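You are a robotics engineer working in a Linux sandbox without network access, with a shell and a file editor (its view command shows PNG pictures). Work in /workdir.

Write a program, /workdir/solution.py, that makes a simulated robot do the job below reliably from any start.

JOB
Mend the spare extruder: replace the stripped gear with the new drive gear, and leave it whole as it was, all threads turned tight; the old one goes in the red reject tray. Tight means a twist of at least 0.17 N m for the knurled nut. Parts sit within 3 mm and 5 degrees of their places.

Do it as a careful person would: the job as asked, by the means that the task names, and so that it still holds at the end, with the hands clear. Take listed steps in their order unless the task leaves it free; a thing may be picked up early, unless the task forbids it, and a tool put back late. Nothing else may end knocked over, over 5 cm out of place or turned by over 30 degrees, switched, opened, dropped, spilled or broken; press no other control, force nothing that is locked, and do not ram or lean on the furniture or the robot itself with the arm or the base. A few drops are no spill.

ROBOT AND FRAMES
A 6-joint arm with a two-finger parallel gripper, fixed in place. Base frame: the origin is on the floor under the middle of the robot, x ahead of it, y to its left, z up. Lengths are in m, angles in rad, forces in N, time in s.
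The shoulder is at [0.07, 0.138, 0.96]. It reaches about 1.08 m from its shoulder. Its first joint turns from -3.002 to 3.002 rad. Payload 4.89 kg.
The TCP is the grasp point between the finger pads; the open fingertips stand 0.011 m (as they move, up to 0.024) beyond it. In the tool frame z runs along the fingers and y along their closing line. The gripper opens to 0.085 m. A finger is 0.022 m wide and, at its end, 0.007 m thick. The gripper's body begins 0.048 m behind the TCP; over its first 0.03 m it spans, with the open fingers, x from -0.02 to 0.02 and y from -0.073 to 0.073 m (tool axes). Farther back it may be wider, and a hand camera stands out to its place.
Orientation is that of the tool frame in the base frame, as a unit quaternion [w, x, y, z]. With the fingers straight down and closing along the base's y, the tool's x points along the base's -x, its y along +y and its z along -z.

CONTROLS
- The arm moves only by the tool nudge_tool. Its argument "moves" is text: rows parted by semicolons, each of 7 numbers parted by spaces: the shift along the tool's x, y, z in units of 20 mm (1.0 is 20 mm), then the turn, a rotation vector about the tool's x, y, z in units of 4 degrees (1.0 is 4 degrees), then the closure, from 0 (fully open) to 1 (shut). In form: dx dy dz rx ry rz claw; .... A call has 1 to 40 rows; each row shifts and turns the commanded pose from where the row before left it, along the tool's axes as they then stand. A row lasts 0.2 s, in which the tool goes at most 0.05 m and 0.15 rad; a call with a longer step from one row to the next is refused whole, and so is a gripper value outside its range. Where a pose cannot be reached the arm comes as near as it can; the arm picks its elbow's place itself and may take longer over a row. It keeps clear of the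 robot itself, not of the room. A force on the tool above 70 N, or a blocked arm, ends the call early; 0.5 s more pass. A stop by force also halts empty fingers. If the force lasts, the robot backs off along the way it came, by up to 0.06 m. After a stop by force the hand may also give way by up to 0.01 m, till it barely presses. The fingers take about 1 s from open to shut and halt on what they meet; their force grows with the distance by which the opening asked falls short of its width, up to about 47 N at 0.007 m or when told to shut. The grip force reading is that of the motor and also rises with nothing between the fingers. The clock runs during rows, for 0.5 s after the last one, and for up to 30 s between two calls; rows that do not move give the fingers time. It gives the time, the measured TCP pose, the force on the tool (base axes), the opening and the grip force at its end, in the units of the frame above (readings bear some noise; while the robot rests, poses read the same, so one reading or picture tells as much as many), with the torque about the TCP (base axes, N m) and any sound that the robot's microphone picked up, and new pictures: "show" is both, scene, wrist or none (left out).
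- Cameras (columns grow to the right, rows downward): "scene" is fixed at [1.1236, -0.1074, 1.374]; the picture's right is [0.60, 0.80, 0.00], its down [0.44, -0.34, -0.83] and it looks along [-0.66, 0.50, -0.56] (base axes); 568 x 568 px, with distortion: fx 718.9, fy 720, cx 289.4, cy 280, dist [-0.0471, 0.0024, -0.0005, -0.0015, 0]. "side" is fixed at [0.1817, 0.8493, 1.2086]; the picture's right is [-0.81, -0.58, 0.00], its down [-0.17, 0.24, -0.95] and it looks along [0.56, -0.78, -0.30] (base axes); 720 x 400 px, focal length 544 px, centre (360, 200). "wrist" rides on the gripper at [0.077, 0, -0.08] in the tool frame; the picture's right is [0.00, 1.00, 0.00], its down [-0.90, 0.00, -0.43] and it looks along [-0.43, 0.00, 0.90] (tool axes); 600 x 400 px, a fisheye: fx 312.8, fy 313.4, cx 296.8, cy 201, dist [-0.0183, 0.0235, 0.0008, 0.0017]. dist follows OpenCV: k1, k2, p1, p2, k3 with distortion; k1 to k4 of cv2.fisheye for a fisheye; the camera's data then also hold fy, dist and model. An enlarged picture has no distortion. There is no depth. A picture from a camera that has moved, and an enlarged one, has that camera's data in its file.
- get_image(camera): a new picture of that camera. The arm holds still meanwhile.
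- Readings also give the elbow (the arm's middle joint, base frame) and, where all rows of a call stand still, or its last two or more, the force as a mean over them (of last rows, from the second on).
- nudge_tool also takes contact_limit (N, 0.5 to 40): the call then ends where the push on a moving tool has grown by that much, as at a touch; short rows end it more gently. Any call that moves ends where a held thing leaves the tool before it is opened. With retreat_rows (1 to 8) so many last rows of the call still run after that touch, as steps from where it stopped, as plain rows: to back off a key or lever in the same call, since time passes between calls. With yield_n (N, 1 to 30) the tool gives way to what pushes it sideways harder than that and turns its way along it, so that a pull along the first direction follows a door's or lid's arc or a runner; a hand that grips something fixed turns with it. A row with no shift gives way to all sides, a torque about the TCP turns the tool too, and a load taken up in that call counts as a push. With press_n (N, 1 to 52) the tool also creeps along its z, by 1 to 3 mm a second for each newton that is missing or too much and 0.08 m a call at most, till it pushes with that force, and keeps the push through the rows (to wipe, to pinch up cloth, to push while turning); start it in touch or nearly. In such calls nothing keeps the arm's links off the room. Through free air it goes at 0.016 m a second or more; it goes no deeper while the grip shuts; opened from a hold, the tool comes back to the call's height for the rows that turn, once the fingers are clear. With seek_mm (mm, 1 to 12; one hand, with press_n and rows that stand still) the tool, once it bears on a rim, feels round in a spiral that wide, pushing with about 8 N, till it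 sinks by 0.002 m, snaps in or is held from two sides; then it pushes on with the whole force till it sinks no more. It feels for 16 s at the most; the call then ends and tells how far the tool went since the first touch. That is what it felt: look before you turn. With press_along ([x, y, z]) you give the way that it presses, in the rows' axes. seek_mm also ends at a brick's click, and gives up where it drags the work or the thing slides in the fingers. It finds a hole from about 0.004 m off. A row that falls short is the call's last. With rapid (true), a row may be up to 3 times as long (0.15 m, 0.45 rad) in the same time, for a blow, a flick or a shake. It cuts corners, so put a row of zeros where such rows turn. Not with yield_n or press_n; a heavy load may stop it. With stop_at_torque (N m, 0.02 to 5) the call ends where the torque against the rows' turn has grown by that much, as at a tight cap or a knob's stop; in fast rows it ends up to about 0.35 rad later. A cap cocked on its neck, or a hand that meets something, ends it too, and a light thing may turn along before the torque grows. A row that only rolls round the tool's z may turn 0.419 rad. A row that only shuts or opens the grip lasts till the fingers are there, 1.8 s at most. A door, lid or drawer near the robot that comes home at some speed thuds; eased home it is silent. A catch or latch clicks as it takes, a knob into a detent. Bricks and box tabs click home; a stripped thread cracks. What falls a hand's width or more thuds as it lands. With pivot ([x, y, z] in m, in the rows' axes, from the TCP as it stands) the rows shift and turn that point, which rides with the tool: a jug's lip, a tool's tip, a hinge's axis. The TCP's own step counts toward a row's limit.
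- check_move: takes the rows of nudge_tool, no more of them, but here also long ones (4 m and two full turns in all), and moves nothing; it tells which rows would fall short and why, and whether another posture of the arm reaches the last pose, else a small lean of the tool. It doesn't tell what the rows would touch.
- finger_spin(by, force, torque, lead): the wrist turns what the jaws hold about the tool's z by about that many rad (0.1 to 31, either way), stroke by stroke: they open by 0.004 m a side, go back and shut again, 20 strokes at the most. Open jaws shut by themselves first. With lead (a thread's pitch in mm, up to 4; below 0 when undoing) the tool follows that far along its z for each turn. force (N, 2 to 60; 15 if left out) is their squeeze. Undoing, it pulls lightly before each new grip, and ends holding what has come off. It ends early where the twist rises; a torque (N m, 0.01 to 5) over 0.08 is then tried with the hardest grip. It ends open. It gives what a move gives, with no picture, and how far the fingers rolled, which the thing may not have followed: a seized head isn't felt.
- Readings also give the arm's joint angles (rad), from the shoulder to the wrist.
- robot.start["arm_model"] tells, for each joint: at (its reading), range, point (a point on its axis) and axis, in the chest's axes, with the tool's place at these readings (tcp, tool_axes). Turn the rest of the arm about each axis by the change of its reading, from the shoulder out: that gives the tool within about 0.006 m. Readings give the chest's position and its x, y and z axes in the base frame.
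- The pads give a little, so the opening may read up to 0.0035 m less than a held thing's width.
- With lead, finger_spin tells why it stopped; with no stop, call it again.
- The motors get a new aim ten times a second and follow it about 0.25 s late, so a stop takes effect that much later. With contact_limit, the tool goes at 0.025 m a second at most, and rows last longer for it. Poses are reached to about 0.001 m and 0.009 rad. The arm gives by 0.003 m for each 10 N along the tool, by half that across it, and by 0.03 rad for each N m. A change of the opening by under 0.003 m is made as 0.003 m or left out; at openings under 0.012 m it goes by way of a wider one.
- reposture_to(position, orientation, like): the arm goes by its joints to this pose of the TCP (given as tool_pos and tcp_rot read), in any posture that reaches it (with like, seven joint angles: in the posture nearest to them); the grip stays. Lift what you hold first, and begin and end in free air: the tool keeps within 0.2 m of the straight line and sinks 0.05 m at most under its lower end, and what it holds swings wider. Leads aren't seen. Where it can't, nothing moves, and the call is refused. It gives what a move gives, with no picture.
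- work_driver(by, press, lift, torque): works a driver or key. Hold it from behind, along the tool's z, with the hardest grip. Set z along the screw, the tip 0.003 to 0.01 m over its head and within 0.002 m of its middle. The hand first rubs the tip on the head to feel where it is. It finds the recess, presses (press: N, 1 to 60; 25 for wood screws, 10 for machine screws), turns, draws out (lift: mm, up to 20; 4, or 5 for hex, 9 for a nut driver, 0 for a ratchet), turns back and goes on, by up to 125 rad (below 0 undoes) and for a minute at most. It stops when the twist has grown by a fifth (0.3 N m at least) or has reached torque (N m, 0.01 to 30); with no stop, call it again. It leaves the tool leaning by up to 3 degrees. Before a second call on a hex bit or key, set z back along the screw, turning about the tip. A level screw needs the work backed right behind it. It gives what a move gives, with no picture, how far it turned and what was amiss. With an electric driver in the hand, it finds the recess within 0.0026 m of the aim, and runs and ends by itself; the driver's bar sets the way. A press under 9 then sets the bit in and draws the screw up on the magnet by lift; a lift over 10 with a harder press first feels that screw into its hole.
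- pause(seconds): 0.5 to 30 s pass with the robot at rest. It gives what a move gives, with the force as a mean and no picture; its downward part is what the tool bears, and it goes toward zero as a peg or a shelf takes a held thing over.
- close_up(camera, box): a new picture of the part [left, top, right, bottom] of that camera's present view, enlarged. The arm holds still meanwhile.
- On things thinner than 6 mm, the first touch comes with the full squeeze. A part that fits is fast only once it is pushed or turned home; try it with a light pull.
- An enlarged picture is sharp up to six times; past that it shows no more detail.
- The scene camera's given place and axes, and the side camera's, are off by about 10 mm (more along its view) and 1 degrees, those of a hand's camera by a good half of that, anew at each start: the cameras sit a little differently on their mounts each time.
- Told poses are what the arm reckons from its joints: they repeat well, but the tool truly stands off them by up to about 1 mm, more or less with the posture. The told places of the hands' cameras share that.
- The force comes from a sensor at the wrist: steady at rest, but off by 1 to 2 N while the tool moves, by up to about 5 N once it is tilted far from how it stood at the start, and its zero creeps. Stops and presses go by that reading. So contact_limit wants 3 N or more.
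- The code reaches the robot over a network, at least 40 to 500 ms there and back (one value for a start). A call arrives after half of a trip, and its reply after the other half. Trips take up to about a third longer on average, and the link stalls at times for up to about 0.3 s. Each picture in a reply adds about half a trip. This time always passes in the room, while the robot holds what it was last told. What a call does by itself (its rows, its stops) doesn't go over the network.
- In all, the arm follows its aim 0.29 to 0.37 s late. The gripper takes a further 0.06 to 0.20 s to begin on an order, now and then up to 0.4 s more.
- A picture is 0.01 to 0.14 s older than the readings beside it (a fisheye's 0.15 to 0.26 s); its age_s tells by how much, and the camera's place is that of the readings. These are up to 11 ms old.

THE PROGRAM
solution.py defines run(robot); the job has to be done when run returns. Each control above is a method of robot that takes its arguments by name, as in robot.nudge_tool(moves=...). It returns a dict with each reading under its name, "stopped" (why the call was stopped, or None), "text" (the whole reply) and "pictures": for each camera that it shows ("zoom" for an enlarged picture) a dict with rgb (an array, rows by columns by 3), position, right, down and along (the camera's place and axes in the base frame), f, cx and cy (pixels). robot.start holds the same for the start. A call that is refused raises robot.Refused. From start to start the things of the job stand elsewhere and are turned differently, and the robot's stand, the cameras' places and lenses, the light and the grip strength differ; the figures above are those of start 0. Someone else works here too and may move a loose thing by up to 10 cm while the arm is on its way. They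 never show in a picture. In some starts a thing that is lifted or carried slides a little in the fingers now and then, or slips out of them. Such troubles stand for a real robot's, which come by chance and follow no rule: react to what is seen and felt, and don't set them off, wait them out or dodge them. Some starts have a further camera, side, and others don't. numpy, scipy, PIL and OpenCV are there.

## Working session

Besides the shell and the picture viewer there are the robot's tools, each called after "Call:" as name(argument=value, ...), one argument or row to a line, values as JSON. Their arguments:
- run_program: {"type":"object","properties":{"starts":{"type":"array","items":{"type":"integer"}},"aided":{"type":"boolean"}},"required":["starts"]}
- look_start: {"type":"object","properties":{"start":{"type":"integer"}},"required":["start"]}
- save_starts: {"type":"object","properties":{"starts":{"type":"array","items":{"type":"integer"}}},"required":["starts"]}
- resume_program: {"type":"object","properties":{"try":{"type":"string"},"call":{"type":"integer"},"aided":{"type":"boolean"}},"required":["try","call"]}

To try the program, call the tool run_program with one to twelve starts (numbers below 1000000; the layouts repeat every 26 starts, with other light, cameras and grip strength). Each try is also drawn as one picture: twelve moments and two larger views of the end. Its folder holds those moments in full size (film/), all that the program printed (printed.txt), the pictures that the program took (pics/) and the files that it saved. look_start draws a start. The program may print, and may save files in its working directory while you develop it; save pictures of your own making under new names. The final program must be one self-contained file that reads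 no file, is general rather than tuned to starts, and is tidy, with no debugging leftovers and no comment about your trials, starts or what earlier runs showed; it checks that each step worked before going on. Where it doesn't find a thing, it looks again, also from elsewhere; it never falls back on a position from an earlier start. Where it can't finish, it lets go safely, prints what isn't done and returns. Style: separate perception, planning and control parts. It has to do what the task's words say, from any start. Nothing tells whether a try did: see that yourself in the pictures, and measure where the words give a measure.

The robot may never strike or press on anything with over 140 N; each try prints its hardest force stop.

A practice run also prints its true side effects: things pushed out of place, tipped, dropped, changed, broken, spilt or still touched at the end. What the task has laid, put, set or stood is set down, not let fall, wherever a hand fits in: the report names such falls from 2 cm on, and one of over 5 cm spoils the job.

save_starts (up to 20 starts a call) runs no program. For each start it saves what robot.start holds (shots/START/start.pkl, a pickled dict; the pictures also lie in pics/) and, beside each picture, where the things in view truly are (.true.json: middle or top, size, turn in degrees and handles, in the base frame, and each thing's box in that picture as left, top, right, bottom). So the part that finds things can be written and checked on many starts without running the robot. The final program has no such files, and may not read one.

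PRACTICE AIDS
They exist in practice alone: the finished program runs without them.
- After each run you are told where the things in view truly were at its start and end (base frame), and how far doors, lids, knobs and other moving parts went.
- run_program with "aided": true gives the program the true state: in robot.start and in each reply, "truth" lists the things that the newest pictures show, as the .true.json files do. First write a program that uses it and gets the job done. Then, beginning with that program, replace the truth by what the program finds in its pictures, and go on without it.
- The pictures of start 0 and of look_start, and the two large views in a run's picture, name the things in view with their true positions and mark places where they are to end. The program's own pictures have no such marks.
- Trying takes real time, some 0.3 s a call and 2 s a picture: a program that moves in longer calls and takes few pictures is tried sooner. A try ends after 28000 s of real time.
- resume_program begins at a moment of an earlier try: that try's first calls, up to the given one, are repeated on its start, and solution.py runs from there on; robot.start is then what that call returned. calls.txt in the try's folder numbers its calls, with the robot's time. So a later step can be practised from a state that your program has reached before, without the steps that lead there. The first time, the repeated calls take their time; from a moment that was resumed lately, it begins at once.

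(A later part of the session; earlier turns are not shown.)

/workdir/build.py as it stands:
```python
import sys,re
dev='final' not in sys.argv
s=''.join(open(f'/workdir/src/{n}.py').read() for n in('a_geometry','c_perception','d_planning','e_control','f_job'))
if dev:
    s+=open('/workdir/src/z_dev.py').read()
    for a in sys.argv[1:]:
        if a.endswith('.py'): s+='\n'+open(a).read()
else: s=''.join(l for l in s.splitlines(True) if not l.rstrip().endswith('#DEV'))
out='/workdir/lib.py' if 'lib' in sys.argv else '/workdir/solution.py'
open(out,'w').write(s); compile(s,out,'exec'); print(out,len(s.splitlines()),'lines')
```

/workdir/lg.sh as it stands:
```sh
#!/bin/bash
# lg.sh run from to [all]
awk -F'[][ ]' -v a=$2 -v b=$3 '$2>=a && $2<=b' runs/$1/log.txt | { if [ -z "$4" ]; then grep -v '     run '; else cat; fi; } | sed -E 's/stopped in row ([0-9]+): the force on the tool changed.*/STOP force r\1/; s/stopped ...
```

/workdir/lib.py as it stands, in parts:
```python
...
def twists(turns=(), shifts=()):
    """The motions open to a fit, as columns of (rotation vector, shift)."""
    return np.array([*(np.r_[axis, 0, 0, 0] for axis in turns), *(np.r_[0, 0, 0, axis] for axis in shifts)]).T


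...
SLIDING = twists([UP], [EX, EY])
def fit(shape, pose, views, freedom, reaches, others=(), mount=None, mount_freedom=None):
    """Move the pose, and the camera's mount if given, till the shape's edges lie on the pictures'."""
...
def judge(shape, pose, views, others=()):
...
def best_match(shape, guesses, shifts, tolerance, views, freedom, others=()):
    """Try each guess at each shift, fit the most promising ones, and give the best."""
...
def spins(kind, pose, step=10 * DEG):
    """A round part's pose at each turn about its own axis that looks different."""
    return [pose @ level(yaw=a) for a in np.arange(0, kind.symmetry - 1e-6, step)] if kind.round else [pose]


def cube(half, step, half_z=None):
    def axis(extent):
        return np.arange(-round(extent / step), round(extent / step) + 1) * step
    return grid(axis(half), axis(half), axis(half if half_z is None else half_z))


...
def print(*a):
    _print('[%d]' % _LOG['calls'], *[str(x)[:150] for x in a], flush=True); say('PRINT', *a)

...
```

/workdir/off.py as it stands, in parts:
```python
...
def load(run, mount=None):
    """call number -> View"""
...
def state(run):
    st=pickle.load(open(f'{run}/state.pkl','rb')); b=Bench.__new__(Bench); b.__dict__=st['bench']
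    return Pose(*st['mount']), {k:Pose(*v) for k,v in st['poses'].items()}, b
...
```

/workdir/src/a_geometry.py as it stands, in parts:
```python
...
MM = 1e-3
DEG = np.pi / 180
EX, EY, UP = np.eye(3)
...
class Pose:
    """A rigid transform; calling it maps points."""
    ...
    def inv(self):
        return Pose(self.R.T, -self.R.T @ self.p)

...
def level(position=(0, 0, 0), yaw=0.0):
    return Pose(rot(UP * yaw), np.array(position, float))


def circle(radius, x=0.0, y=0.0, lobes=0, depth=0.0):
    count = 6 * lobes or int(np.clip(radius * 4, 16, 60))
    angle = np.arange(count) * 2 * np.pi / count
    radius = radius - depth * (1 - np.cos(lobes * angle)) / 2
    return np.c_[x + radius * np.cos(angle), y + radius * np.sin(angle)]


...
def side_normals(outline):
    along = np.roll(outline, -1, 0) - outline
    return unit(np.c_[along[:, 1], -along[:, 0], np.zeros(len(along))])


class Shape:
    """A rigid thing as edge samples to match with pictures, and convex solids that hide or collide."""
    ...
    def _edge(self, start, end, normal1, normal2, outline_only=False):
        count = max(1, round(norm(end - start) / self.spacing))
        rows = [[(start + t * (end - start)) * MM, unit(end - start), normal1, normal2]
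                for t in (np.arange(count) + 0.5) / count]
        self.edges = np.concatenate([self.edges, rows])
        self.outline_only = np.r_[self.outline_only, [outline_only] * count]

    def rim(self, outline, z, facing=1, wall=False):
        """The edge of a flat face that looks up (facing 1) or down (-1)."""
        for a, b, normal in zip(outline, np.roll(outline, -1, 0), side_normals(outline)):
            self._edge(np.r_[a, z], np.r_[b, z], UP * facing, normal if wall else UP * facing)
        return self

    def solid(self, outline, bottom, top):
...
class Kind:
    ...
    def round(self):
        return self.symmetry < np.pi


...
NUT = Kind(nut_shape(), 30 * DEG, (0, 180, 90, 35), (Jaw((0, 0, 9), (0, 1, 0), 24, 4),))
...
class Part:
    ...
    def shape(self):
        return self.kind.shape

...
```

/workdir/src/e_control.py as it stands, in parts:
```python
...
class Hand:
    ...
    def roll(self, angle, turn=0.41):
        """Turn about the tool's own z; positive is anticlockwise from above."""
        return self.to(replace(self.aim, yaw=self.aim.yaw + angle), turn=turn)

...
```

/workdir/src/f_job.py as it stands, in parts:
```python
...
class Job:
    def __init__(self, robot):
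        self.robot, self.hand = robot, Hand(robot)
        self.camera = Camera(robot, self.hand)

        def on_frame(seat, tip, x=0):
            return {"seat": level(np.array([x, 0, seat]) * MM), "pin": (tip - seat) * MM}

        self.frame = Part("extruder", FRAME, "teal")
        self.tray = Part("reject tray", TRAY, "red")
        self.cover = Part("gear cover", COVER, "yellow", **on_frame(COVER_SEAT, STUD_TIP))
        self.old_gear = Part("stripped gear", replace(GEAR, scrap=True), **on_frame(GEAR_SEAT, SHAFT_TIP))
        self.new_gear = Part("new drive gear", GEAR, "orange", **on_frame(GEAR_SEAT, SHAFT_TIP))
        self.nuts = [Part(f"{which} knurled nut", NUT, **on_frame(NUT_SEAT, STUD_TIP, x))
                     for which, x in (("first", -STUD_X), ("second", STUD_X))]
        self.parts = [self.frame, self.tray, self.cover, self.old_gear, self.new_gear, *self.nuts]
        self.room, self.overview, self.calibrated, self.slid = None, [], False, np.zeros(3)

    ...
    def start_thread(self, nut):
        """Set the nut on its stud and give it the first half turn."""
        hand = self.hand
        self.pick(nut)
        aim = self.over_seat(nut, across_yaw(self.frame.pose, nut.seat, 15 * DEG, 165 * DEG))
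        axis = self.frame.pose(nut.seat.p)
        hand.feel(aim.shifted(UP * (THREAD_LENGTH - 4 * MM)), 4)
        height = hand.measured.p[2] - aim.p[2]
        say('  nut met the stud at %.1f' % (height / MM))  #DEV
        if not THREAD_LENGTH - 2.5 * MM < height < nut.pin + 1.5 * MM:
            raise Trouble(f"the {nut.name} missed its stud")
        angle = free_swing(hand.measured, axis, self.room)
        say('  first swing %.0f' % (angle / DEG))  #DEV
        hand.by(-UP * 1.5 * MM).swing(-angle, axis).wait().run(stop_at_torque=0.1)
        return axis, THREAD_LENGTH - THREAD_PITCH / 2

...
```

```bash
cd /workdir; ./lg.sh 032_start112 44 58 | cut -c1-200;  ./lg.sh 032_start112 78 93 all | cut -c1-200; grep -h "laid" runs/032_*/log.txt runs/030_*/log.txt | awk '{print $4,$(NF)}' | sort | awk '{a[$1]=a[$1]" "$2} END{for(k in a) print k, a[k]}'
```

```text
[47 80.2] roll 0 tilt 1 0.70 206 
[47 80.2] find reject tray [0.567 0.397 0.831] [0.5689 0.3916 0.8193] tilt 0.0 0.70 
[47 80.2] == find the new drive gear 
[52 88.0] roll 0 tilt 1 0.63 161 
[52 88.0] roll 180 tilt 179 0.51 92 
[52 88.0] find new drive gear [0.666 0.343 0.83 ] [0.6656 0.3441 0.8197] tilt 1.0 0.63 
[52 88.0] == bring the extruder within reach 
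[52 88.0] slide None 
[52 88.0] == take off the first nut 
[57 97.4] confirm first nut [-0.3 -1.1 0. ] 0.74 
[78 175.3] run 13 175.3 [0.8184, 0.3202, 0.9442] e [ 0.1 -0.2 0.1] yaw -61.6 F [0.8, 0.7, -0.2] Tz -0.01 w 0.0242 44.1 
[79 178.2] run 11 178.2 [0.8182, 0.3203, 0.9447] e [-0.1 -0.1 0.1] yaw 118.5 F [-0.1, -1.0, -0.5] Tz 0.01 w 0.0242 43.8 
[80 179.8] run 4 179.8 [0.8183, 0.3204, 0.9447] e [ 0. 0. -2.3] yaw 118.5 F [-0.5, -1.0, -6.2] Tz 0.02 w 0.0242 44.0 
[81 184.8] run 14 184.8 [0.8183, 0.3203, 0.9442] e [ 0. -0. 0.1] yaw -61.8 F [0.5, 0.1, -0.4] Tz 0.02 w 0.0242 43.8 
[82 187.7] run 11 187.7 [0.8183, 0.3203, 0.9447] e [ 0. -0. 0.1] yaw 118.7 F [0.5, -0.4, 1.9] Tz 0.02 w 0.0242 43.8 
[83 189.3] run 4 189.3 [0.8183, 0.3203, 0.947] e [ 0. -0. -0.] yaw 118.6 F [0.2, -0.6, -0.4] Tz 0.01 w 0.0242 43.6 
[84 191.2] run 6 {'cl': 8} 191.2 [0.8183, 0.3203, 0.9572] e [ 0. -0. 0.2] yaw 118.6 F [0.2, -0.1, -0.4] Tz -0.01 w 0.0242 44.0 
[85 197.1] run 10 197.1 [0.7163, 0.2771, 0.8865] e [-0.9 0.5 -0.2] yaw 118.6 F [0.9, -0.4, -0.2] Tz 0.01 w 0.0242 43.5 
[86 199.0] run 6 {'cl': 6.0} 199.0 [0.7171, 0.2772, 0.8718] e [-0.1 0.6 0.1] yaw 118.6 F [0.3, -1.5, 0.0] Tz 0.02 w 0.0242 44.1 
[87 199.0] in hand: firm [-0.69 -0.1 0. ] 0.43 slid [-2.58 -0.05 2.52] tip -0.9 0.64 
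[87 199.0] hold first nut 0.64 
[88 201.4] run 6 {'cl': 5} 201.4 [0.7181, 0.2751, 0.8559] e [ 0. 0.5 -0.4] yaw 118.7 F [0.3, -0.4, -0.4] Tz 0.02 w 0.0242 43.7 
[89 204.1] run 17 {'cl': 4} 204.1 [0.7182, 0.2753, 0.85] e [0.1 0.7 9.7] yaw 118.7 F [0.8, -0.5, 1.1] Tz 0.02 w 0.0242 43.9 STOP force r10
[89 204.1] laid first nut height -2.3 
[90 205.9] run 3 205.9 [0.7182, 0.2753, 0.85] e [0.1 0.7 0. ] yaw 118.7 F [0.5, -0.7, 0.6] Tz 0.02 w 0.0347 0.1 
[91 207.8] run 6 207.8 [0.718, 0.275, 0.88] e [ 0.3 -0. 0. ] yaw 118.7 F [0.1, -0.9, -0.5] Tz 0.0 w 0.0347 0.1 
[92 207.8] confirm first nut [ 0.5 -1. 0. ] 0.76 
[92 207.8] == take off the second nut 
[93 209.7] run 1 209.7 [0.7169, 0.2756, 0.8799] e [-0.8 0.6 -0.1] yaw 118.7 F [0.1, -0.8, -0.3] Tz 0.0 w 0.0308 0.1 
first  -0.0 -0.0 -0.1 -0.1 -0.1 -0.1 -0.3 -0.7 -2.3 0.0 0.0 0.1 0.1 0.1 0.1 0.1 0.2 0.2 0.2 0.2 0.3 0.3
gear  -0.0 -0.0 -0.1 -0.2 -0.4 0.0 0.0 0.2 0.2 0.2 0.3 0.4 0.4 0.5 0.6 0.6 0.6 0.7 0.9 0.9
second  -0.0 -0.1 -0.2 -0.2 -0.2 -0.2 -0.3 -0.3 0.0 0.0 0.0 0.1 0.1 0.1 0.1 0.1 0.1 0.2 0.2 0.2 0.3 0.3
```

```bash
cd /workdir; for r in runs/032_* runs/030_*; do echo -n "$r "; grep -h -E "touched|calibrated" $r/log.txt | tail -2 | sed -E 's/^\[[^]]*\]//; s/  +/ /g' | tr '\n' ' ' | cut -c1-150; echo; grep -h -B1 -E "hold (first|second)|met the stud|laid (first|second)" $r/log.txt | grep -E "in hand|met the stud|laid" | sed -E 's/^\[([0-9]+) [^]]*\]//; s/  +/ /g; s/in hand: //; s/knurled nut //; s/nut met the stud at/STUD/' | awk '{printf "%s |", $0; if ($0 ~ /STUD|laid/) printf "\n"}' | cut -c1-190; done | head -110
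```

```text
runs/032_start104  touched -6.91   calibrated [0.7749 0.2535 0.8194] 70.23 [-1.02 -0.48 -0.27] [-1.5 -4.33 5.64] [0.72, 0.7, 0.69, 0.69]  

 firm [-0.38 -0.27 -0. ] 0.52 slid [-0.79 -0.22 0.61] tip 1.0 0.57  | laid first height 0.3  |
 firm [-0.98 -0.43 -0. ] 0.52 slid [-1.03 -0.38 0.2 ] tip 1.0 0.55  | laid second height -0.2  |
 firm [ 0.22 -0.03 -0. ] 0.48 slid [-1.41 -0.19 1.74] tip -2.2 0.58  | firm [-0.48 -0.24 0. ] 0.61 slid [-0.88 -0.25 0.57] tip 0.7 0.65  | STUD 6.2  |
 firm [-0.39 0.18 -0. ] 0.53 slid [-0.63 0.24 0.48] tip 1.2 0.57  | firm [ 0.05 -0.71 0. ] 0.62 slid [ 0.2 -0.68 -0.13] tip 1.1 0.65  | STUD 5.9  |
runs/032_start105  touched -12.74   calibrated [0.7966 0.2555 0.8193] 15.18 [-0.44 0.78 0.15] [ 1.93 -7.36 10.65] [0.65, 0.67, 0.69, 0.63]  

 firm [-0.42 -0.21 -0. ] 0.46 slid [-0.98 -0.16 0.73] tip 0.9 0.54  | laid first height 0.0  |
 firm [-0.47 -0.68 0. ] 0.52 slid [-0.87 -0.63 0.6 ] tip 1.1 0.56  | laid second height 0.1  |
 firm [ 0.08 -0.34 0. ] 0.52 slid [-1.27 -0.32 1.41] tip -1.9 0.57  | firm [-0.08 0.1 0. ] 0.61 slid [-0.24 0.06 0.23] tip 1.0 0.65  | STUD 6.0  |
 firm [ 0.12 0.13 -0. ] 0.49 slid [-1.08 0.13 1.11] tip 0.8 0.57  | firm [ 0.14 -0.41 -0. ] 0.49 slid [-0.5 -0.41 1.02] tip 1.3 0.58  | STUD 6.3  |
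runs/032_start106  touched -3.12   calibrated [0.8343 0.1937 0.8199] -51.55 [ 0.08 -0.51 -0.39] [ 0.87 -1.4 2.78] [0.66, 0.69, 0.69, 0.72]  

 firm [-0.86 -0.06 0. ] 0.57 slid [-1.5 -0.14 0.76] tip 1.0 0.62  | laid first height -0.1  |
 firm [-0.69 0.42 0. ] 0.62 slid [-1.36 0.34 0.97] tip 1.2 0.68  | laid second height 0.1  |
 firm [-0.39 0.07 -0. ] 0.58 slid [-1.3 0.12 1.07] tip -1.1 0.62  | firm [-0.28 0.06 -0. ] 0.67 slid [-0.63 0.07 0.51] tip 1.1 0.69  | STUD 5.9  |
 firm [-0.4 0.11 -0. ] 0.71 slid [-0.88 0.1 0.78] tip 1.5 0.74  | firm [-0.4 0.09 -0. ] 0.71 slid [-0.81 0.09 0.59] tip 1.4 0.74  | STUD 6.0  |
runs/032_start107  touched -2.70   calibrated [0.8851 0.1664 0.8195] -50.80 [-0.28 0.18 -0.46] [ 0.25 -1.62 2.22] [0.66, 0.7, 0.67, 0.71]  

 firm [-0.3 0.53 -0. ] 0.47 slid [-1.86 0.55 1.67] tip -2.1 0.55  | laid first height 0.2  |
 firm [-0.43 0.08 0. ] 0.52 slid [-1.34 0.1 1.15] tip 1.1 0.66  | laid second height 0.1  |
 firm [0.08 0.65 0. ] 0.52 slid [-1.46 0.65 1.65] tip -1.7 0.58  | firm [-0.43 -0.43 -0. ] 0.68 slid [-1.29 -0.39 1.05] tip -1.8 0.68  | STUD 6.0  |
 firm [ 0.26 0.19 -0. ] 0.49 slid [-0.79 0.2 1.1 ] tip 1.1 0.57  | firm [-0.82 0.13 -0. ] 0.65 slid [-1.42 0.09 0.84] tip 1.0 0.69  | STUD 6.3  |
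runs/032_start108  touched -2.59   calibrated [0.7945 0.3033 0.8191] -34.11 [0.47 0.31 0.05] [-1.06 0.88 3.28] [0.67, 0.7, 0.71, 0.77]  

 firm [-0.55 -0.31 -0. ] 0.73 slid [-1.2 -0.13 1.04] tip 1.0 0.77  | laid first height -0.1  |
 firm [-0.51 -0.01 0. ] 0.75 slid [-1.09 -0.11 0.9 ] tip 1.1 0.78  | laid second height 0.2  |
 firm [ 0.13 -0.29 0. ] 0.53 slid [-0.79 -0.28 1.09] tip -0.5 0.57  | firm [-0.54 0.36 0. ] 0.71 slid [-1.22 0.34 1.17] tip 1.5 0.76  | STUD 6.1  |
 firm [-0.02 0.2 0. ] 0.51 slid [-0.96 0.21 1.03] tip 1.7 0.56  | firm [-0.49 -0.31 0. ] 0.73 slid [-1.08 -0.17 1.03] tip 1.5 0.78  | STUD 6.3  |
runs/032_start109  touched -1.52   calibrated [0.7631 0.198 0.8197] -20.21 [ 0.69 0.63 -0.33] [-1.45 -0.39 1.51] [0.65, 0.67, 0.64, 0.64]  

 firm [-0.89 0.45 0. ] 0.68 slid [-1.45 0.45 0.92] tip 1.0 0.72  | laid first height -0.1  |
 firm [-0.22 0.28 0. ] 0.44 slid [-1.38 0.4 1.41] tip -1.7 0.54  | laid second height 0.0  |
 firm [ 0.1 0.13 -0. ] 0.51 slid [-1.78 0.2 2.17] tip -1.3 0.60  | firm [-0.63 0.35 0. ] 0.49 slid [-1.69 0.38 1.49] tip 1.6 0.71  | STUD 6.7  |
 firm [-0.27 -0.37 -0. ] 0.55 slid [-0.64 -0.38 0.48] tip 1.1 0.58  | firm [-0.03 0.22 0. ] 0.74 slid [-0.67 0.3 1.04] tip 0.8 0.77  | STUD 5.9  |
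runs/032_start110  touched 7.84   calibrated [0.7404 0.4058 0.8197] -36.94 [ 0.19 -0.44 0.42] [ 3.31 0.74 -8.35] [0.64, 0.71, 0.73, 0.75]  

 firm [0.05 0.08 0. ] 0.61 slid [-0.79 0.04 1.46] tip 1.2 0.69  | laid first height 0.1  |
 firm [-0.68 0.02 -0. ] 0.71 slid [-1.47 -0.09 1.32] tip 1.2 0.76  | laid second height -0.0  |
 firm [ 0.04 -0.01 0. ] 0.51 slid [-1.46 -0.05 1.78] tip -1.8 0.58  | firm [-0.41 0.42 0. ] 0.70 slid [-0.82 0.31 0.74] tip 1.3 0.72  | STUD 5.9  |
 firm [ 0.11 -0.34 0. ] 0.54 slid [-0.45 -0.3 1.08] tip 1.1 0.58  | firm [-0.22 0.43 -0. ] 0.69 slid [-0.82 0.31 1. ] tip 1.0 0.74  | STUD 5.9  |
runs/032_start111  touched -1.14   calibrated [0.9249 0.1016 0.8202] -15.04 [ 0.32 0.3 -0.12] [-0.85 -3.01 -0.17] [0.67, 0.71, 0.69, 0.67]  

 firm [ 0.13 -0.04 0. ] 0.53 slid [-0.95 -0.15 1.17] tip 1.3 0.63  | laid first height 0.1  |
 firm [-0.41 -0.08 0. ] 0.66 slid [-1.49 -0.04 1.69] tip 0.9 0.74  | laid second height 0.0  |
 firm [-0.17 0.01 -0. ] 0.41 slid [-1.99 -0.02 2.27] tip -1.2 0.60  | firm [-0.16 0.08 -0. ] 0.48 slid [-1.46 0.09 1.68] tip 0.3 0.66  | STUD 6.2  |
 firm [0.58 0.04 0. ] 0.42 slid [-1.03 0. 1.96] tip -1.3 0.54  | firm [-0.2 0.04 0. ] 0.56 slid [-1.2 0.04 1.27] tip 1.2 0.73  | STUD 6.0  |
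runs/032_start112  touched 3.73   calibrated [0.8469 0.2678 0.8193] -61.82 [0.5 0.43 0.11] [-0.11 -2.9 -5.48] [0.71, 0.68, 0.7, 0.67]  

 firm [-0.69 -0.1 0. ] 0.43 slid [-2.58 -0.05 2.52] tip -0.9 0.64  | laid first height -2.3  |
 firm [-0.76 -0.07 0. ] 0.56 slid [-1.69 -0.13 1.03] tip 1.6 0.64  | laid second height 0.1  |
 firm [-0.55 -0.39 -0. ] 0.55 slid [ 0.52 -0.3 -1.27] tip 2.2 0.60  | firm [-0.64 0.14 0. ] 0.61 slid [ 0.66 0.18 -1.5 ] tip 2.1 0.62  | STUD 5.7  |
runs/032_start113  touched 5.64   calibrated [0.7435 0.2116 0.8189] -46.73 [ 0.19 0.2 -0.81] [-2.32 3.24 -4.74] [0.66, 0.72, 0.69, 0.74]  

 firm [-0.71 0.04 -0. ] 0.68 slid [-1.29 -0.01 1.06] tip 1.5 0.75  | laid first height 0.0  |
 firm [-0.74 0.21 -0. ] 0.70 slid [-1.4 0.12 1.24] tip 1.6 0.77  | laid second height -0.3  |
 firm [-0.52 0.39 -0. ] 0.50 slid [-0.72 0.35 0.49] tip 1.8 0.54  | firm [ 0.18 0.29 -0. ] 0.74 slid [-0.3 0.21 0.9 ] tip 1.5 0.78  | STUD 5.9  |
 firm [ 0.31 0.54 -0. ] 0.57 slid [-0.45 0.48 1.18] tip 1.1 0.66  | firm [-0.21 -0.37 -0. ] 0.74 slid [-0.69 -0.34 0.84] tip 1.2 0.76  | STUD 6.0  |
runs/032_start114  touched -4.19   calibrated [0.8731 0.3022 0.8195] -45.46 [ 0.06 -0.11 -0.49] [1.42 0.99 5.07] [0.68, 0.72, 0.7, 0.74]  

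 firm [-0.41 0.45 -0. ] 0.66 slid [-1.01 0.4 1.01] tip 0.9 0.70  | laid first height 0.1  |
 firm [-1.11 0.24 -0. ] 0.70 slid [-1.77 0.17 1.08] tip 0.8 0.75  | laid second height -0.2  |
 firm [-0.95 0.58 -0. ] 0.59 slid [-1.8 0.64 1.18] tip -1.6 0.62  | firm [-0.29 -0.38 -0. ] 0.70 slid [-0.78 -0.3 0.76] tip 0.9 0.73  | STUD 6.1  |
 firm [-1.04 0.02 0. ] 0.62 slid [-1.31 0.08 0.36] tip 1.0 0.64  | firm [-0.26 0.16 -0. ] 0.73 slid [-0.48 0.22 0.33] tip 0.9 0.74  | STUD 5.7  |
runs/032_start115  touched -1.42   calibrated [0.8486 0.1692 0.8195] -40.12 [ 0.06 -0.42 -0.03] [1.72 4.94 3.93] [0.65, 0.72, 0.7, 0.73]  

 firm [-1.57 0.33 -0. ] 0.73 slid [-1.38 0.35 -0.2 ] tip 1.3 0.74  | laid first height -0.7  |
 firm [-0.03 -0.03 -0. ] 0.65 slid [-0.61 -0.15 0.97] tip 1.1 0.69  | laid second height -0.2  |
 firm [-0.79 -0.07 0. ] 0.56 slid [-0.72 -0.1 -0.04] tip 1.3 0.60  | firm [ 2.18 0.06 -0. ] 0.40 slid [0.11 0.01 3.83] tip 1.3 0.73  | STUD 4.9  |
 firm [-0.39 -0.47 0. ] 0.57 slid [-0.64 -0.51 0.37] tip 1.5 0.58  | firm [0.65 0.78 0. ] 0.72 slid [0.17 0.66 0.92] tip 1.6 0.76  | STUD 5.8  |
runs/030_start102  touched -1.01   calibrated [0.9144 0.2059 0.8191] -10.66 [ 0.1 -0.15 0.31] [ 1.27 -2.58 -0.11] [0.66, 0.71, 0.69, 0.67]  

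 firm [0.19 0.22 0. ] 0.69 slid [-0.58 0.14 1.19] tip 1.0 0.73  | laid first height 0.1  |
 firm [ 0.18 -0.42 0. ] 0.73 slid [-0.39 -0.33 0.86] tip 0.9 0.77  | laid second height 0.0  |
 firm [0.02 0.15 0. ] 0.47 slid [-0.84 0.17 0.98] tip 1.4 0.57  | firm [ 0.06 -0.07 -0. ] 0.54 slid [-0.74 -0.17 1.05] tip 1.4 0.69  | STUD 5.9  |
 firm [ 0.69 -0.05 0. ] 0.53 slid [-0.91 0.02 1.73] tip -1.6 0.61  | firm [-0.47 -0.19 0. ] 0.72 slid [-1.13 -0.17 1.09] tip 1.2 0.76  | STUD 6.1  |
runs/030_start103  touched -5.24   calibrated [0.7424 0.4553 0.8195] -16.72 [ 0.28 -0.79 -0.39] [-3.7 0.63 6.11] [0.7, 0.7, 0.71, 0.7]  

 firm [ 0.54 -0.25 0. ] 0.68 slid [-0.11 -0.22 1.1 ] tip 1.2 0.74  | laid first height 0.2  |
 firm [ 1.13 0.73 -0. ] 0.66 slid [0.25 0.8 1.55] tip 1.2 0.73  | laid second height 0.3  |
runs/030_start80  touched 7.88   calibrated [0.8341 0.1935 0.8196] -51.61 [0.18 0.25 0.25] [ 2.6 2.41 -7.58] [0.69, 0.67, 0.7, 0.66]  

 firm [-0.56 -0.52 -0. ] 0.51 slid [-2.2 -0.68 2.01] tip -1.3 0.58  | laid first height -0.0  |
 firm [-0.87 -0.03 -0. ] 0.49 slid [-2.28 -0.15 1.7 ] tip 1.8 0.59  | laid second height -0.2  |
 firm [-0.28 -0.36 0. ] 0.50 slid [-1.02 -0.42 0.93] tip 2.2 0.59  | firm [ 0.23 -0.15 -0. ] 0.55 slid [-0.57 -0.14 1.06] tip 1.8 0.60  | STUD 5.8  |
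 firm [-0.8 -0.1 -0. ] 0.53 slid [-2.15 -0.07 1.75] tip -4.0 0.61  | firm [-0.35 -0.03 0. ] 0.60 slid [-1.55 -0.07 1.57] tip -3.8 0.64  | STUD 6.1  |
runs/030_start81  touched 1.34   calibrated [0.8851 0.1666 0.8193] -51.62 [-0.4 0.09 -0.23] [-0.61 -2.56 -2.7 ] [0.69, 0.73, 0.74, 0.74]  

runs/030_start83  touched 6.43   calibrated [0.7635 0.1982 0.8193] -19.95 [0.13 0.09 0.23] [-6.89 5.6 -4.49] [0.66, 0.71, 0.68, 0.67]  

 firm [-0.96 0.45 0. ] 0.72 slid [-1.64 0.45 1.16] tip 1.3 0.76  | laid first height 0.1  |
 firm [-0.38 0.09 -0. ] 0.76 slid [-1.09 0.14 1.19] tip 1.0 0.79  | laid second height 0.2  |
 firm [-0.14 0.16 -0. ] 0.47 slid [-0.9 0.21 0.94] tip 1.4 0.54  | firm [ 0.39 -0.04 0. ] 0.66 slid [-0.32 0.08 1.27] tip 1.3 0.73  | STUD 5.9  |
 firm [ 0.05 -0.47 0. ] 0.58 slid [-0.75 -0.34 1.12] tip -0.0 0.60  | firm [0.05 0.55 0. ] 0.57 slid [-0.41 0.57 0.86] tip 0.8 0.61  | STUD 6.2  |
runs/030_start85  touched 8.17   calibrated [0.9263 0.1 0.8187] -14.97 [-0.38 -0.28 -0.38] [ 2.05 -1.14 -9.61] [0.68, 0.71, 0.7, 0.68]  

 firm [-0.05 0.23 0. ] 0.66 slid [-0.71 0.17 0.98] tip 1.1 0.69  | laid first height -0.0  |
 firm [ 0.02 -0. -0. ] 0.74 slid [-0.69 -0.02 1.12] tip 0.8 0.77  | laid second height 0.1  |
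 firm [-0.39 0.7 0. ] 0.56 slid [-1.08 0.7 0.9 ] tip 1.1 0.62  | firm [ 0.21 -0.6 -0. ] 0.66 slid [-0.54 -0.66 1.13] tip 1.1 0.72  | STUD 6.0  |
 firm [ 0.29 0.42 -0. ] 0.44 slid [-1.21 0.37 1.73] tip -1.7 0.52  | firm [ 0.08 -0.4 -0. ] 0.71 slid [-0.71 -0.42 1.34] tip 1.1 0.75  | STUD 6.2  |
runs/030_start88  touched 1.46   calibrated [0.8736 0.3014 0.8199] -45.29 [-0.18 0.82 -1. ] [-1.98 3.76 0.18] [0.68, 0.73, 0.69, 0.75]  

 firm [-0.59 0.53 0. ] 0.63 slid [-1.16 0.49 0.83] tip 1.3 0.67  | laid first height -0.3  |
 firm [-0.15 0.58 -0. ] 0.67 slid [-0.93 0.5 1.38] tip 1.1 0.72  | laid second height 0.3  |
 firm [-0.16 0.55 -0. ] 0.57 slid [-0.77 0.47 0.83] tip -1.7 0.61  | firm [0.06 0.13 0. ] 0.72 slid [-0.36 0.05 0.69] tip 1.2 0.73  | STUD 5.9  |
 firm [-0.29 0.48 -0. ] 0.61 slid [-0.81 0.41 0.89] tip 1.1 0.65  | firm [0.27 0.28 0. ] 0.73 slid [-0.22 0.23 0.93] tip 1.3 0.76  | STUD 6.1  |
runs/030_start90  touched -1.35   calibrated [0.9199 0.1511 0.8196] -42.51 [ 0.16 -0.2 0.03] [-1.81 0.24 1.6 ] [0.69, 0.7, 0.69, 0.73]  

 firm [ 0.06 0.03 -0. ] 0.68 slid [-0.8 -0.07 1.35] tip 0.8 0.74  | laid first height 0.2  |
```

```bash
cd /workdir; python3 build.py lib; cat > t16.py <<'E'
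from off import *
import re
data=[]
for run in sorted(glob.glob('runs/032_*')+glob.glob('runs/030_*')):
    if run.endswith(('112','115')): continue
    mount,poses,bench=state(run); V=load(run,mount)
    for l in open(run+'/log.txt'):
        m=re.match(r'\[(\d+) [^\]]*\]\s+hold (first|second)',l)
        if m:
            v=V[int(m.group(1))]
            if v.tool.R[2,2]>-0.999: continue
            # nominal
            p=v.tool([0,0,0.0292]); exp=Pose(level(yaw=0).R,p)
            x,y,z=v.tool.R.T
            f=best_match(NUT.shape,spins(NUT,exp,5*DEG),cube(2*MM,MM,0),0.7*MM,[v],SLIDING)
            v.rgb=None; v.chroma=None; v._slopes={k:s for k,s in v._slopes.items() if k<=2}
            data.append((run,int(m.group(1)),v,f.pose,f.score))
    if len(data)>50: break
print(len(data),np.round([d[4] for d in data],2))
pickle.dump(data,open('/tmp/nutdata.pkl','wb'))
E
time python3 t16.py; ls -la /tmp/nutdata.pkl
```

```text
/workdir/lib.py 2171 lines
53 [0.65 0.68 0.38 0.59 0.58 0.74 0.53 0.52 0.49 0.45 0.52 0.57 0.61 0.63
 0.63 0.48 0.67 0.58 0.64 0.49 0.63 0.41 0.67 0.55 0.6  0.58 0.73 0.61
 0.73 0.6  0.44 0.58 0.76 0.63 0.77 0.5  0.63 0.54 0.66 0.5  0.72 0.49
 0.57 0.54 0.75 0.61 0.76 0.42 0.49 0.46 0.58 0.67 0.65]
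-rw-r--r-- 1 agent agent 1145233008 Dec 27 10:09 /tmp/nutdata.pkl
real	0m9.985s
user	0m6.372s
sys	0m3.105s
```

```bash
cd /workdir; rm /tmp/nutdata.pkl; python3 -c "
import cv2,numpy as np
fs=['runs/032_start112/fit087.jpg','runs/032_start111/fit260.jpg','runs/032_start108/fit087.jpg']
import glob,re
out=[]
for r,k in (('032_start112',0),('032_start111',2),('032_start108',0),('032_start110',3)):
    c=[int(re.match(r'\[(\d+)',l).group(1)) for l in open(f'runs/{r}/log.txt') if re.search('hold (first|second)',l)][k]
    im=cv2.imread(f'runs/{r}/fit{c:03d}.jpg'); h=im.shape[0]; out.append(cv2.resize(im[h//5:h*17//20,h//6:h*5//6],(600,585)))
cv2.imwrite('v/m.png',np.vstack([np.hstack(out[:2]),np.hstack(out[2:])]))"
```

```text
(no output)
```

View /workdir/v/m.png

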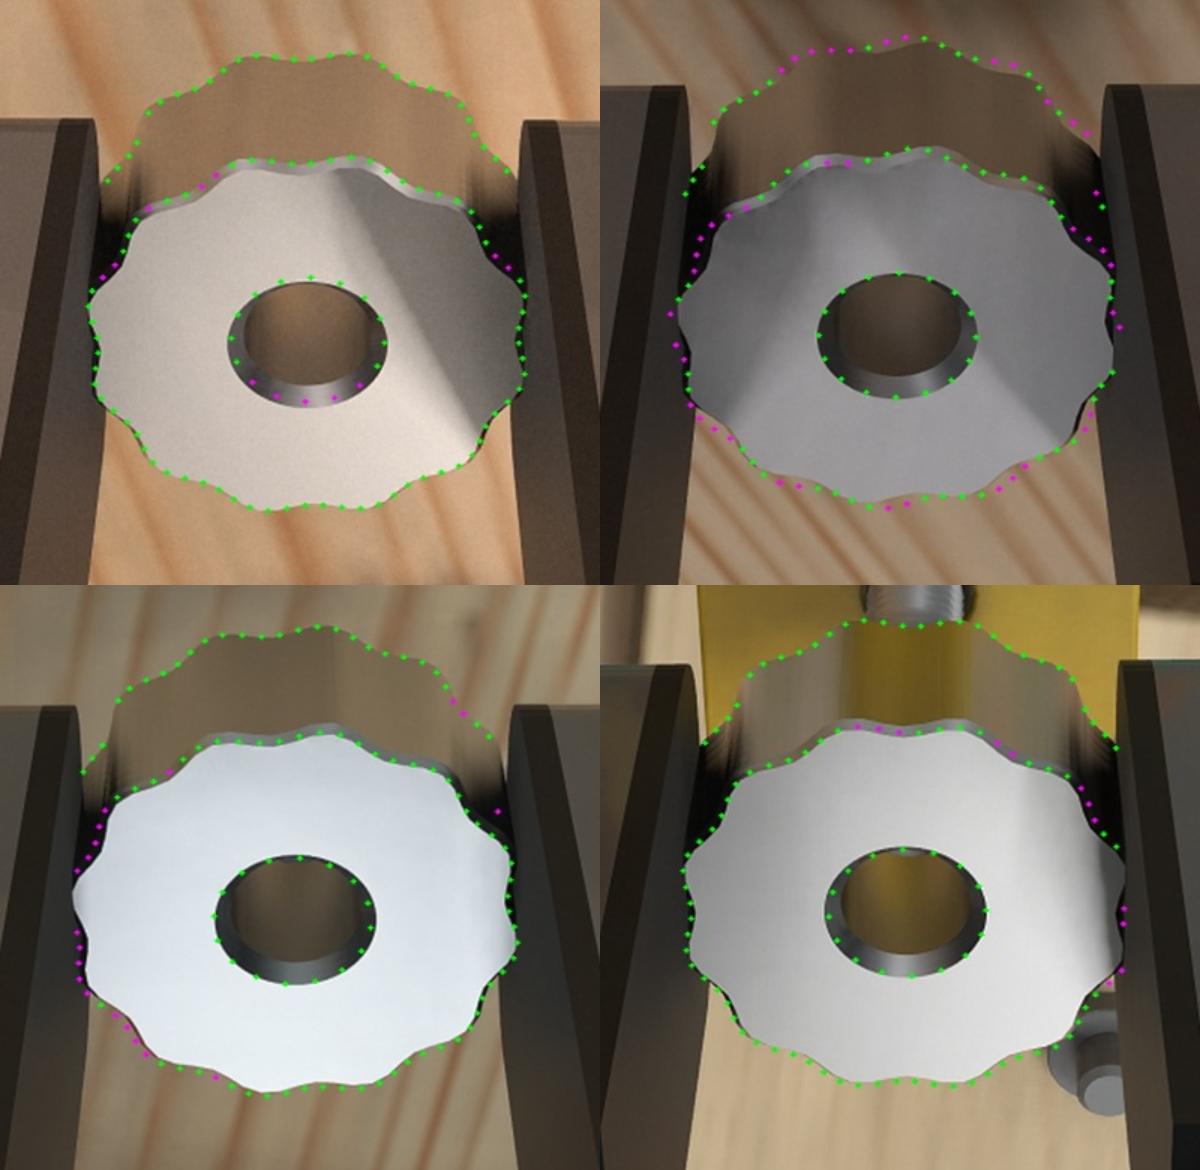

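```bash
cd /workdir; cat > t16.py <<'E'
from off import *
import re
data=[]
for run in sorted(glob.glob('runs/032_*')+glob.glob('runs/030_*')):
    if run.endswith(('115',)): continue
    mount,poses,bench=state(run); V=load(run,mount)
    for l in open(run+'/log.txt'):
        m=re.match(r'\[(\d+) [^\]]*\]\s+hold (first|second)',l)
        if m:
            if run.endswith('112') and int(m.group(1))>200: continue
            v=V[int(m.group(1))]
            if v.tool.R[2,2]>-0.999: continue
            p=v.tool([0,0,0.0292]); exp=Pose(level(yaw=0).R,p)
            f=best_match(NUT.shape,spins(NUT,exp,5*DEG),cube(2*MM,MM,0),0.7*MM,[v],SLIDING)
            v.chroma=None; v._slopes={k:s for k,s in v._slopes.items() if k<=2}
            data.append((run,int(m.group(1)),v,f.pose,f.score))
    if len(data)>60: break
def model(r1=11.9,d=0.78,r2=None,z2=13.6,r3=11.9,z3=4,h=4.15):
    s=Shape(2).rim(circle(r1,lobes=12,depth=d),14,wall=True).rim(circle(r3,lobes=12,depth=d),z3,-1,wall=True)
    if r2:
        o=circle(r2,lobes=12,depth=d)
        for a,b,n in zip(o,np.roll(o,-1,0),side_normals(o)): s._edge(np.r_[a,z2],np.r_[b,z2],n,n)
    s.rim(circle(h),14).rim(circle(h),0,-1).rim(circle(7),0,-1,wall=True)
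    return s.solid(circle(11.3),4.3,14).solid(circle(7),0,4)
def test(**k):
    s=model(**k); Z=[];S=[];S2=[];T=[];X=[]
    for run,c,v,pose,_ in data:
        x,y,z=v.tool.R.T
        f=fit(s,pose,[v],SLIDING,[1,.7,.7,.7]); S.append(judge(s,f,[v]).score)
        g=fit(s,f,[v],twists([UP,y],[x,y,z]),[1.5,1,.7,.7,.7,.7]); S2.append(judge(s,g,[v]).score)
        Z.append((g(s.middle)-f(s.middle))@z/MM); T.append(np.cross(UP,g.R[:,2])@y/DEG); X.append(v.tool.inv(f.p)[0]/MM)
    print(k,'firm %.3f (min %.2f) slid %.3f  dz %.2f sd %.2f max %.2f  tip %.2f sd %.2f x %.2f'%(np.mean(S),np.min(S),np.mean(S2),np.mean(Z),np.std(Z),np.abs(Z).max(),np.mean(T),np.std(T),np.mean(X)),flush=True)
test()
for r1 in (11.5,11.6,11.7,11.8): test(r1=r1)
for r1 in (11.6,11.7):
  for z3 in (4,4.3,4.6): test(r1=r1,r3=12,z3=z3)
for r1 in (11.6,11.7): test(r1=r1,r2=12,r3=12,z3=4.3)
for h in (4.05,4.25,4.35): test(r1=11.65,r3=12,z3=4.3,h=h)
for d in (0.7,0.85): test(r1=11.65,r3=12,z3=4.3,d=d)
E
time python3 t16.py
```

```text
{} firm 0.573 (min 0.36) slid 0.658  dz 1.50 sd 0.91 max 3.67  tip 0.50 sd 1.16 x 0.36
{'r1': 11.5} firm 0.669 (min 0.53) slid 0.678  dz -0.15 sd 0.76 max 1.72  tip -0.85 sd 0.41 x 0.37
{'r1': 11.6} firm 0.665 (min 0.47) slid 0.679  dz 0.29 sd 0.78 max 2.23  tip -0.38 sd 0.39 x 0.36
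{'r1': 11.7} firm 0.645 (min 0.44) slid 0.677  dz 0.73 sd 0.82 max 2.73  tip 0.04 sd 0.44 x 0.34
{'r1': 11.8} firm 0.612 (min 0.40) slid 0.670  dz 1.17 sd 0.87 max 3.24  tip 0.17 sd 0.98 x 0.34
{'r1': 11.6, 'r3': 12, 'z3': 4} firm 0.655 (min 0.46) slid 0.678  dz 0.58 sd 0.78 max 2.54  tip -0.72 sd 0.40 x 0.34
{'r1': 11.6, 'r3': 12, 'z3': 4.3} firm 0.669 (min 0.49) slid 0.680  dz 0.17 sd 0.79 max 2.10  tip -0.26 sd 0.39 x 0.37
{'r1': 11.6, 'r3': 12, 'z3': 4.6} firm 0.672 (min 0.54) slid 0.677  dz -0.25 sd 0.80 max 1.67  tip 0.13 sd 0.50 x 0.42
{'r1': 11.7, 'r3': 12, 'z3': 4} firm 0.636 (min 0.43) slid 0.678  dz 1.02 sd 0.81 max 3.05  tip -0.24 sd 0.39 x 0.32
{'r1': 11.7, 'r3': 12, 'z3': 4.3} firm 0.650 (min 0.43) slid 0.676  dz 0.61 sd 0.83 max 2.62  tip 0.06 sd 0.70 x 0.36
{'r1': 11.7, 'r3': 12, 'z3': 4.6} firm 0.653 (min 0.44) slid 0.670  dz 0.17 sd 0.86 max 2.14  tip 0.36 sd 0.91 x 0.42
{'r1': 11.6, 'r2': 12, 'r3': 12, 'z3': 4.3} firm 0.640 (min 0.51) slid 0.650  dz 0.19 sd 0.79 max 2.12  tip -0.26 sd 0.39 x 0.37
{'r1': 11.7, 'r2': 12, 'r3': 12, 'z3': 4.3} firm 0.627 (min 0.38) slid 0.651  dz 0.64 sd 0.82 max 2.67  tip 0.03 sd 0.38 x 0.34
{'r1': 11.65, 'r3': 12, 'z3': 4.3, 'h': 4.05} firm 0.654 (min 0.43) slid 0.672  dz 0.41 sd 0.82 max 2.35  tip -0.17 sd 0.68 x 0.36
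{'r1': 11.65, 'r3': 12, 'z3': 4.3, 'h': 4.25} firm 0.666 (min 0.43) slid 0.685  dz 0.42 sd 0.80 max 2.38  tip 0.02 sd 0.39 x 0.36
{'r1': 11.65, 'r3': 12, 'z3': 4.3, 'h': 4.35} firm 0.667 (min 0.44) slid 0.687  dz 0.47 sd 0.82 max 2.42  tip -0.02 sd 0.59 x 0.36
{'r1': 11.65, 'r3': 12, 'z3': 4.3, 'd': 0.7} firm 0.646 (min 0.43) slid 0.673  dz 0.69 sd 0.83 max 2.68  tip -0.05 sd 0.55 x 0.35
{'r1': 11.65, 'r3': 12, 'z3': 4.3, 'd': 0.85} firm 0.662 (min 0.48) slid 0.672  dz 0.13 sd 0.80 max 2.09  tip -0.06 sd 0.39 x 0.38
real	0m22.764s
user	0m20.807s
sys	0m1.673s
```

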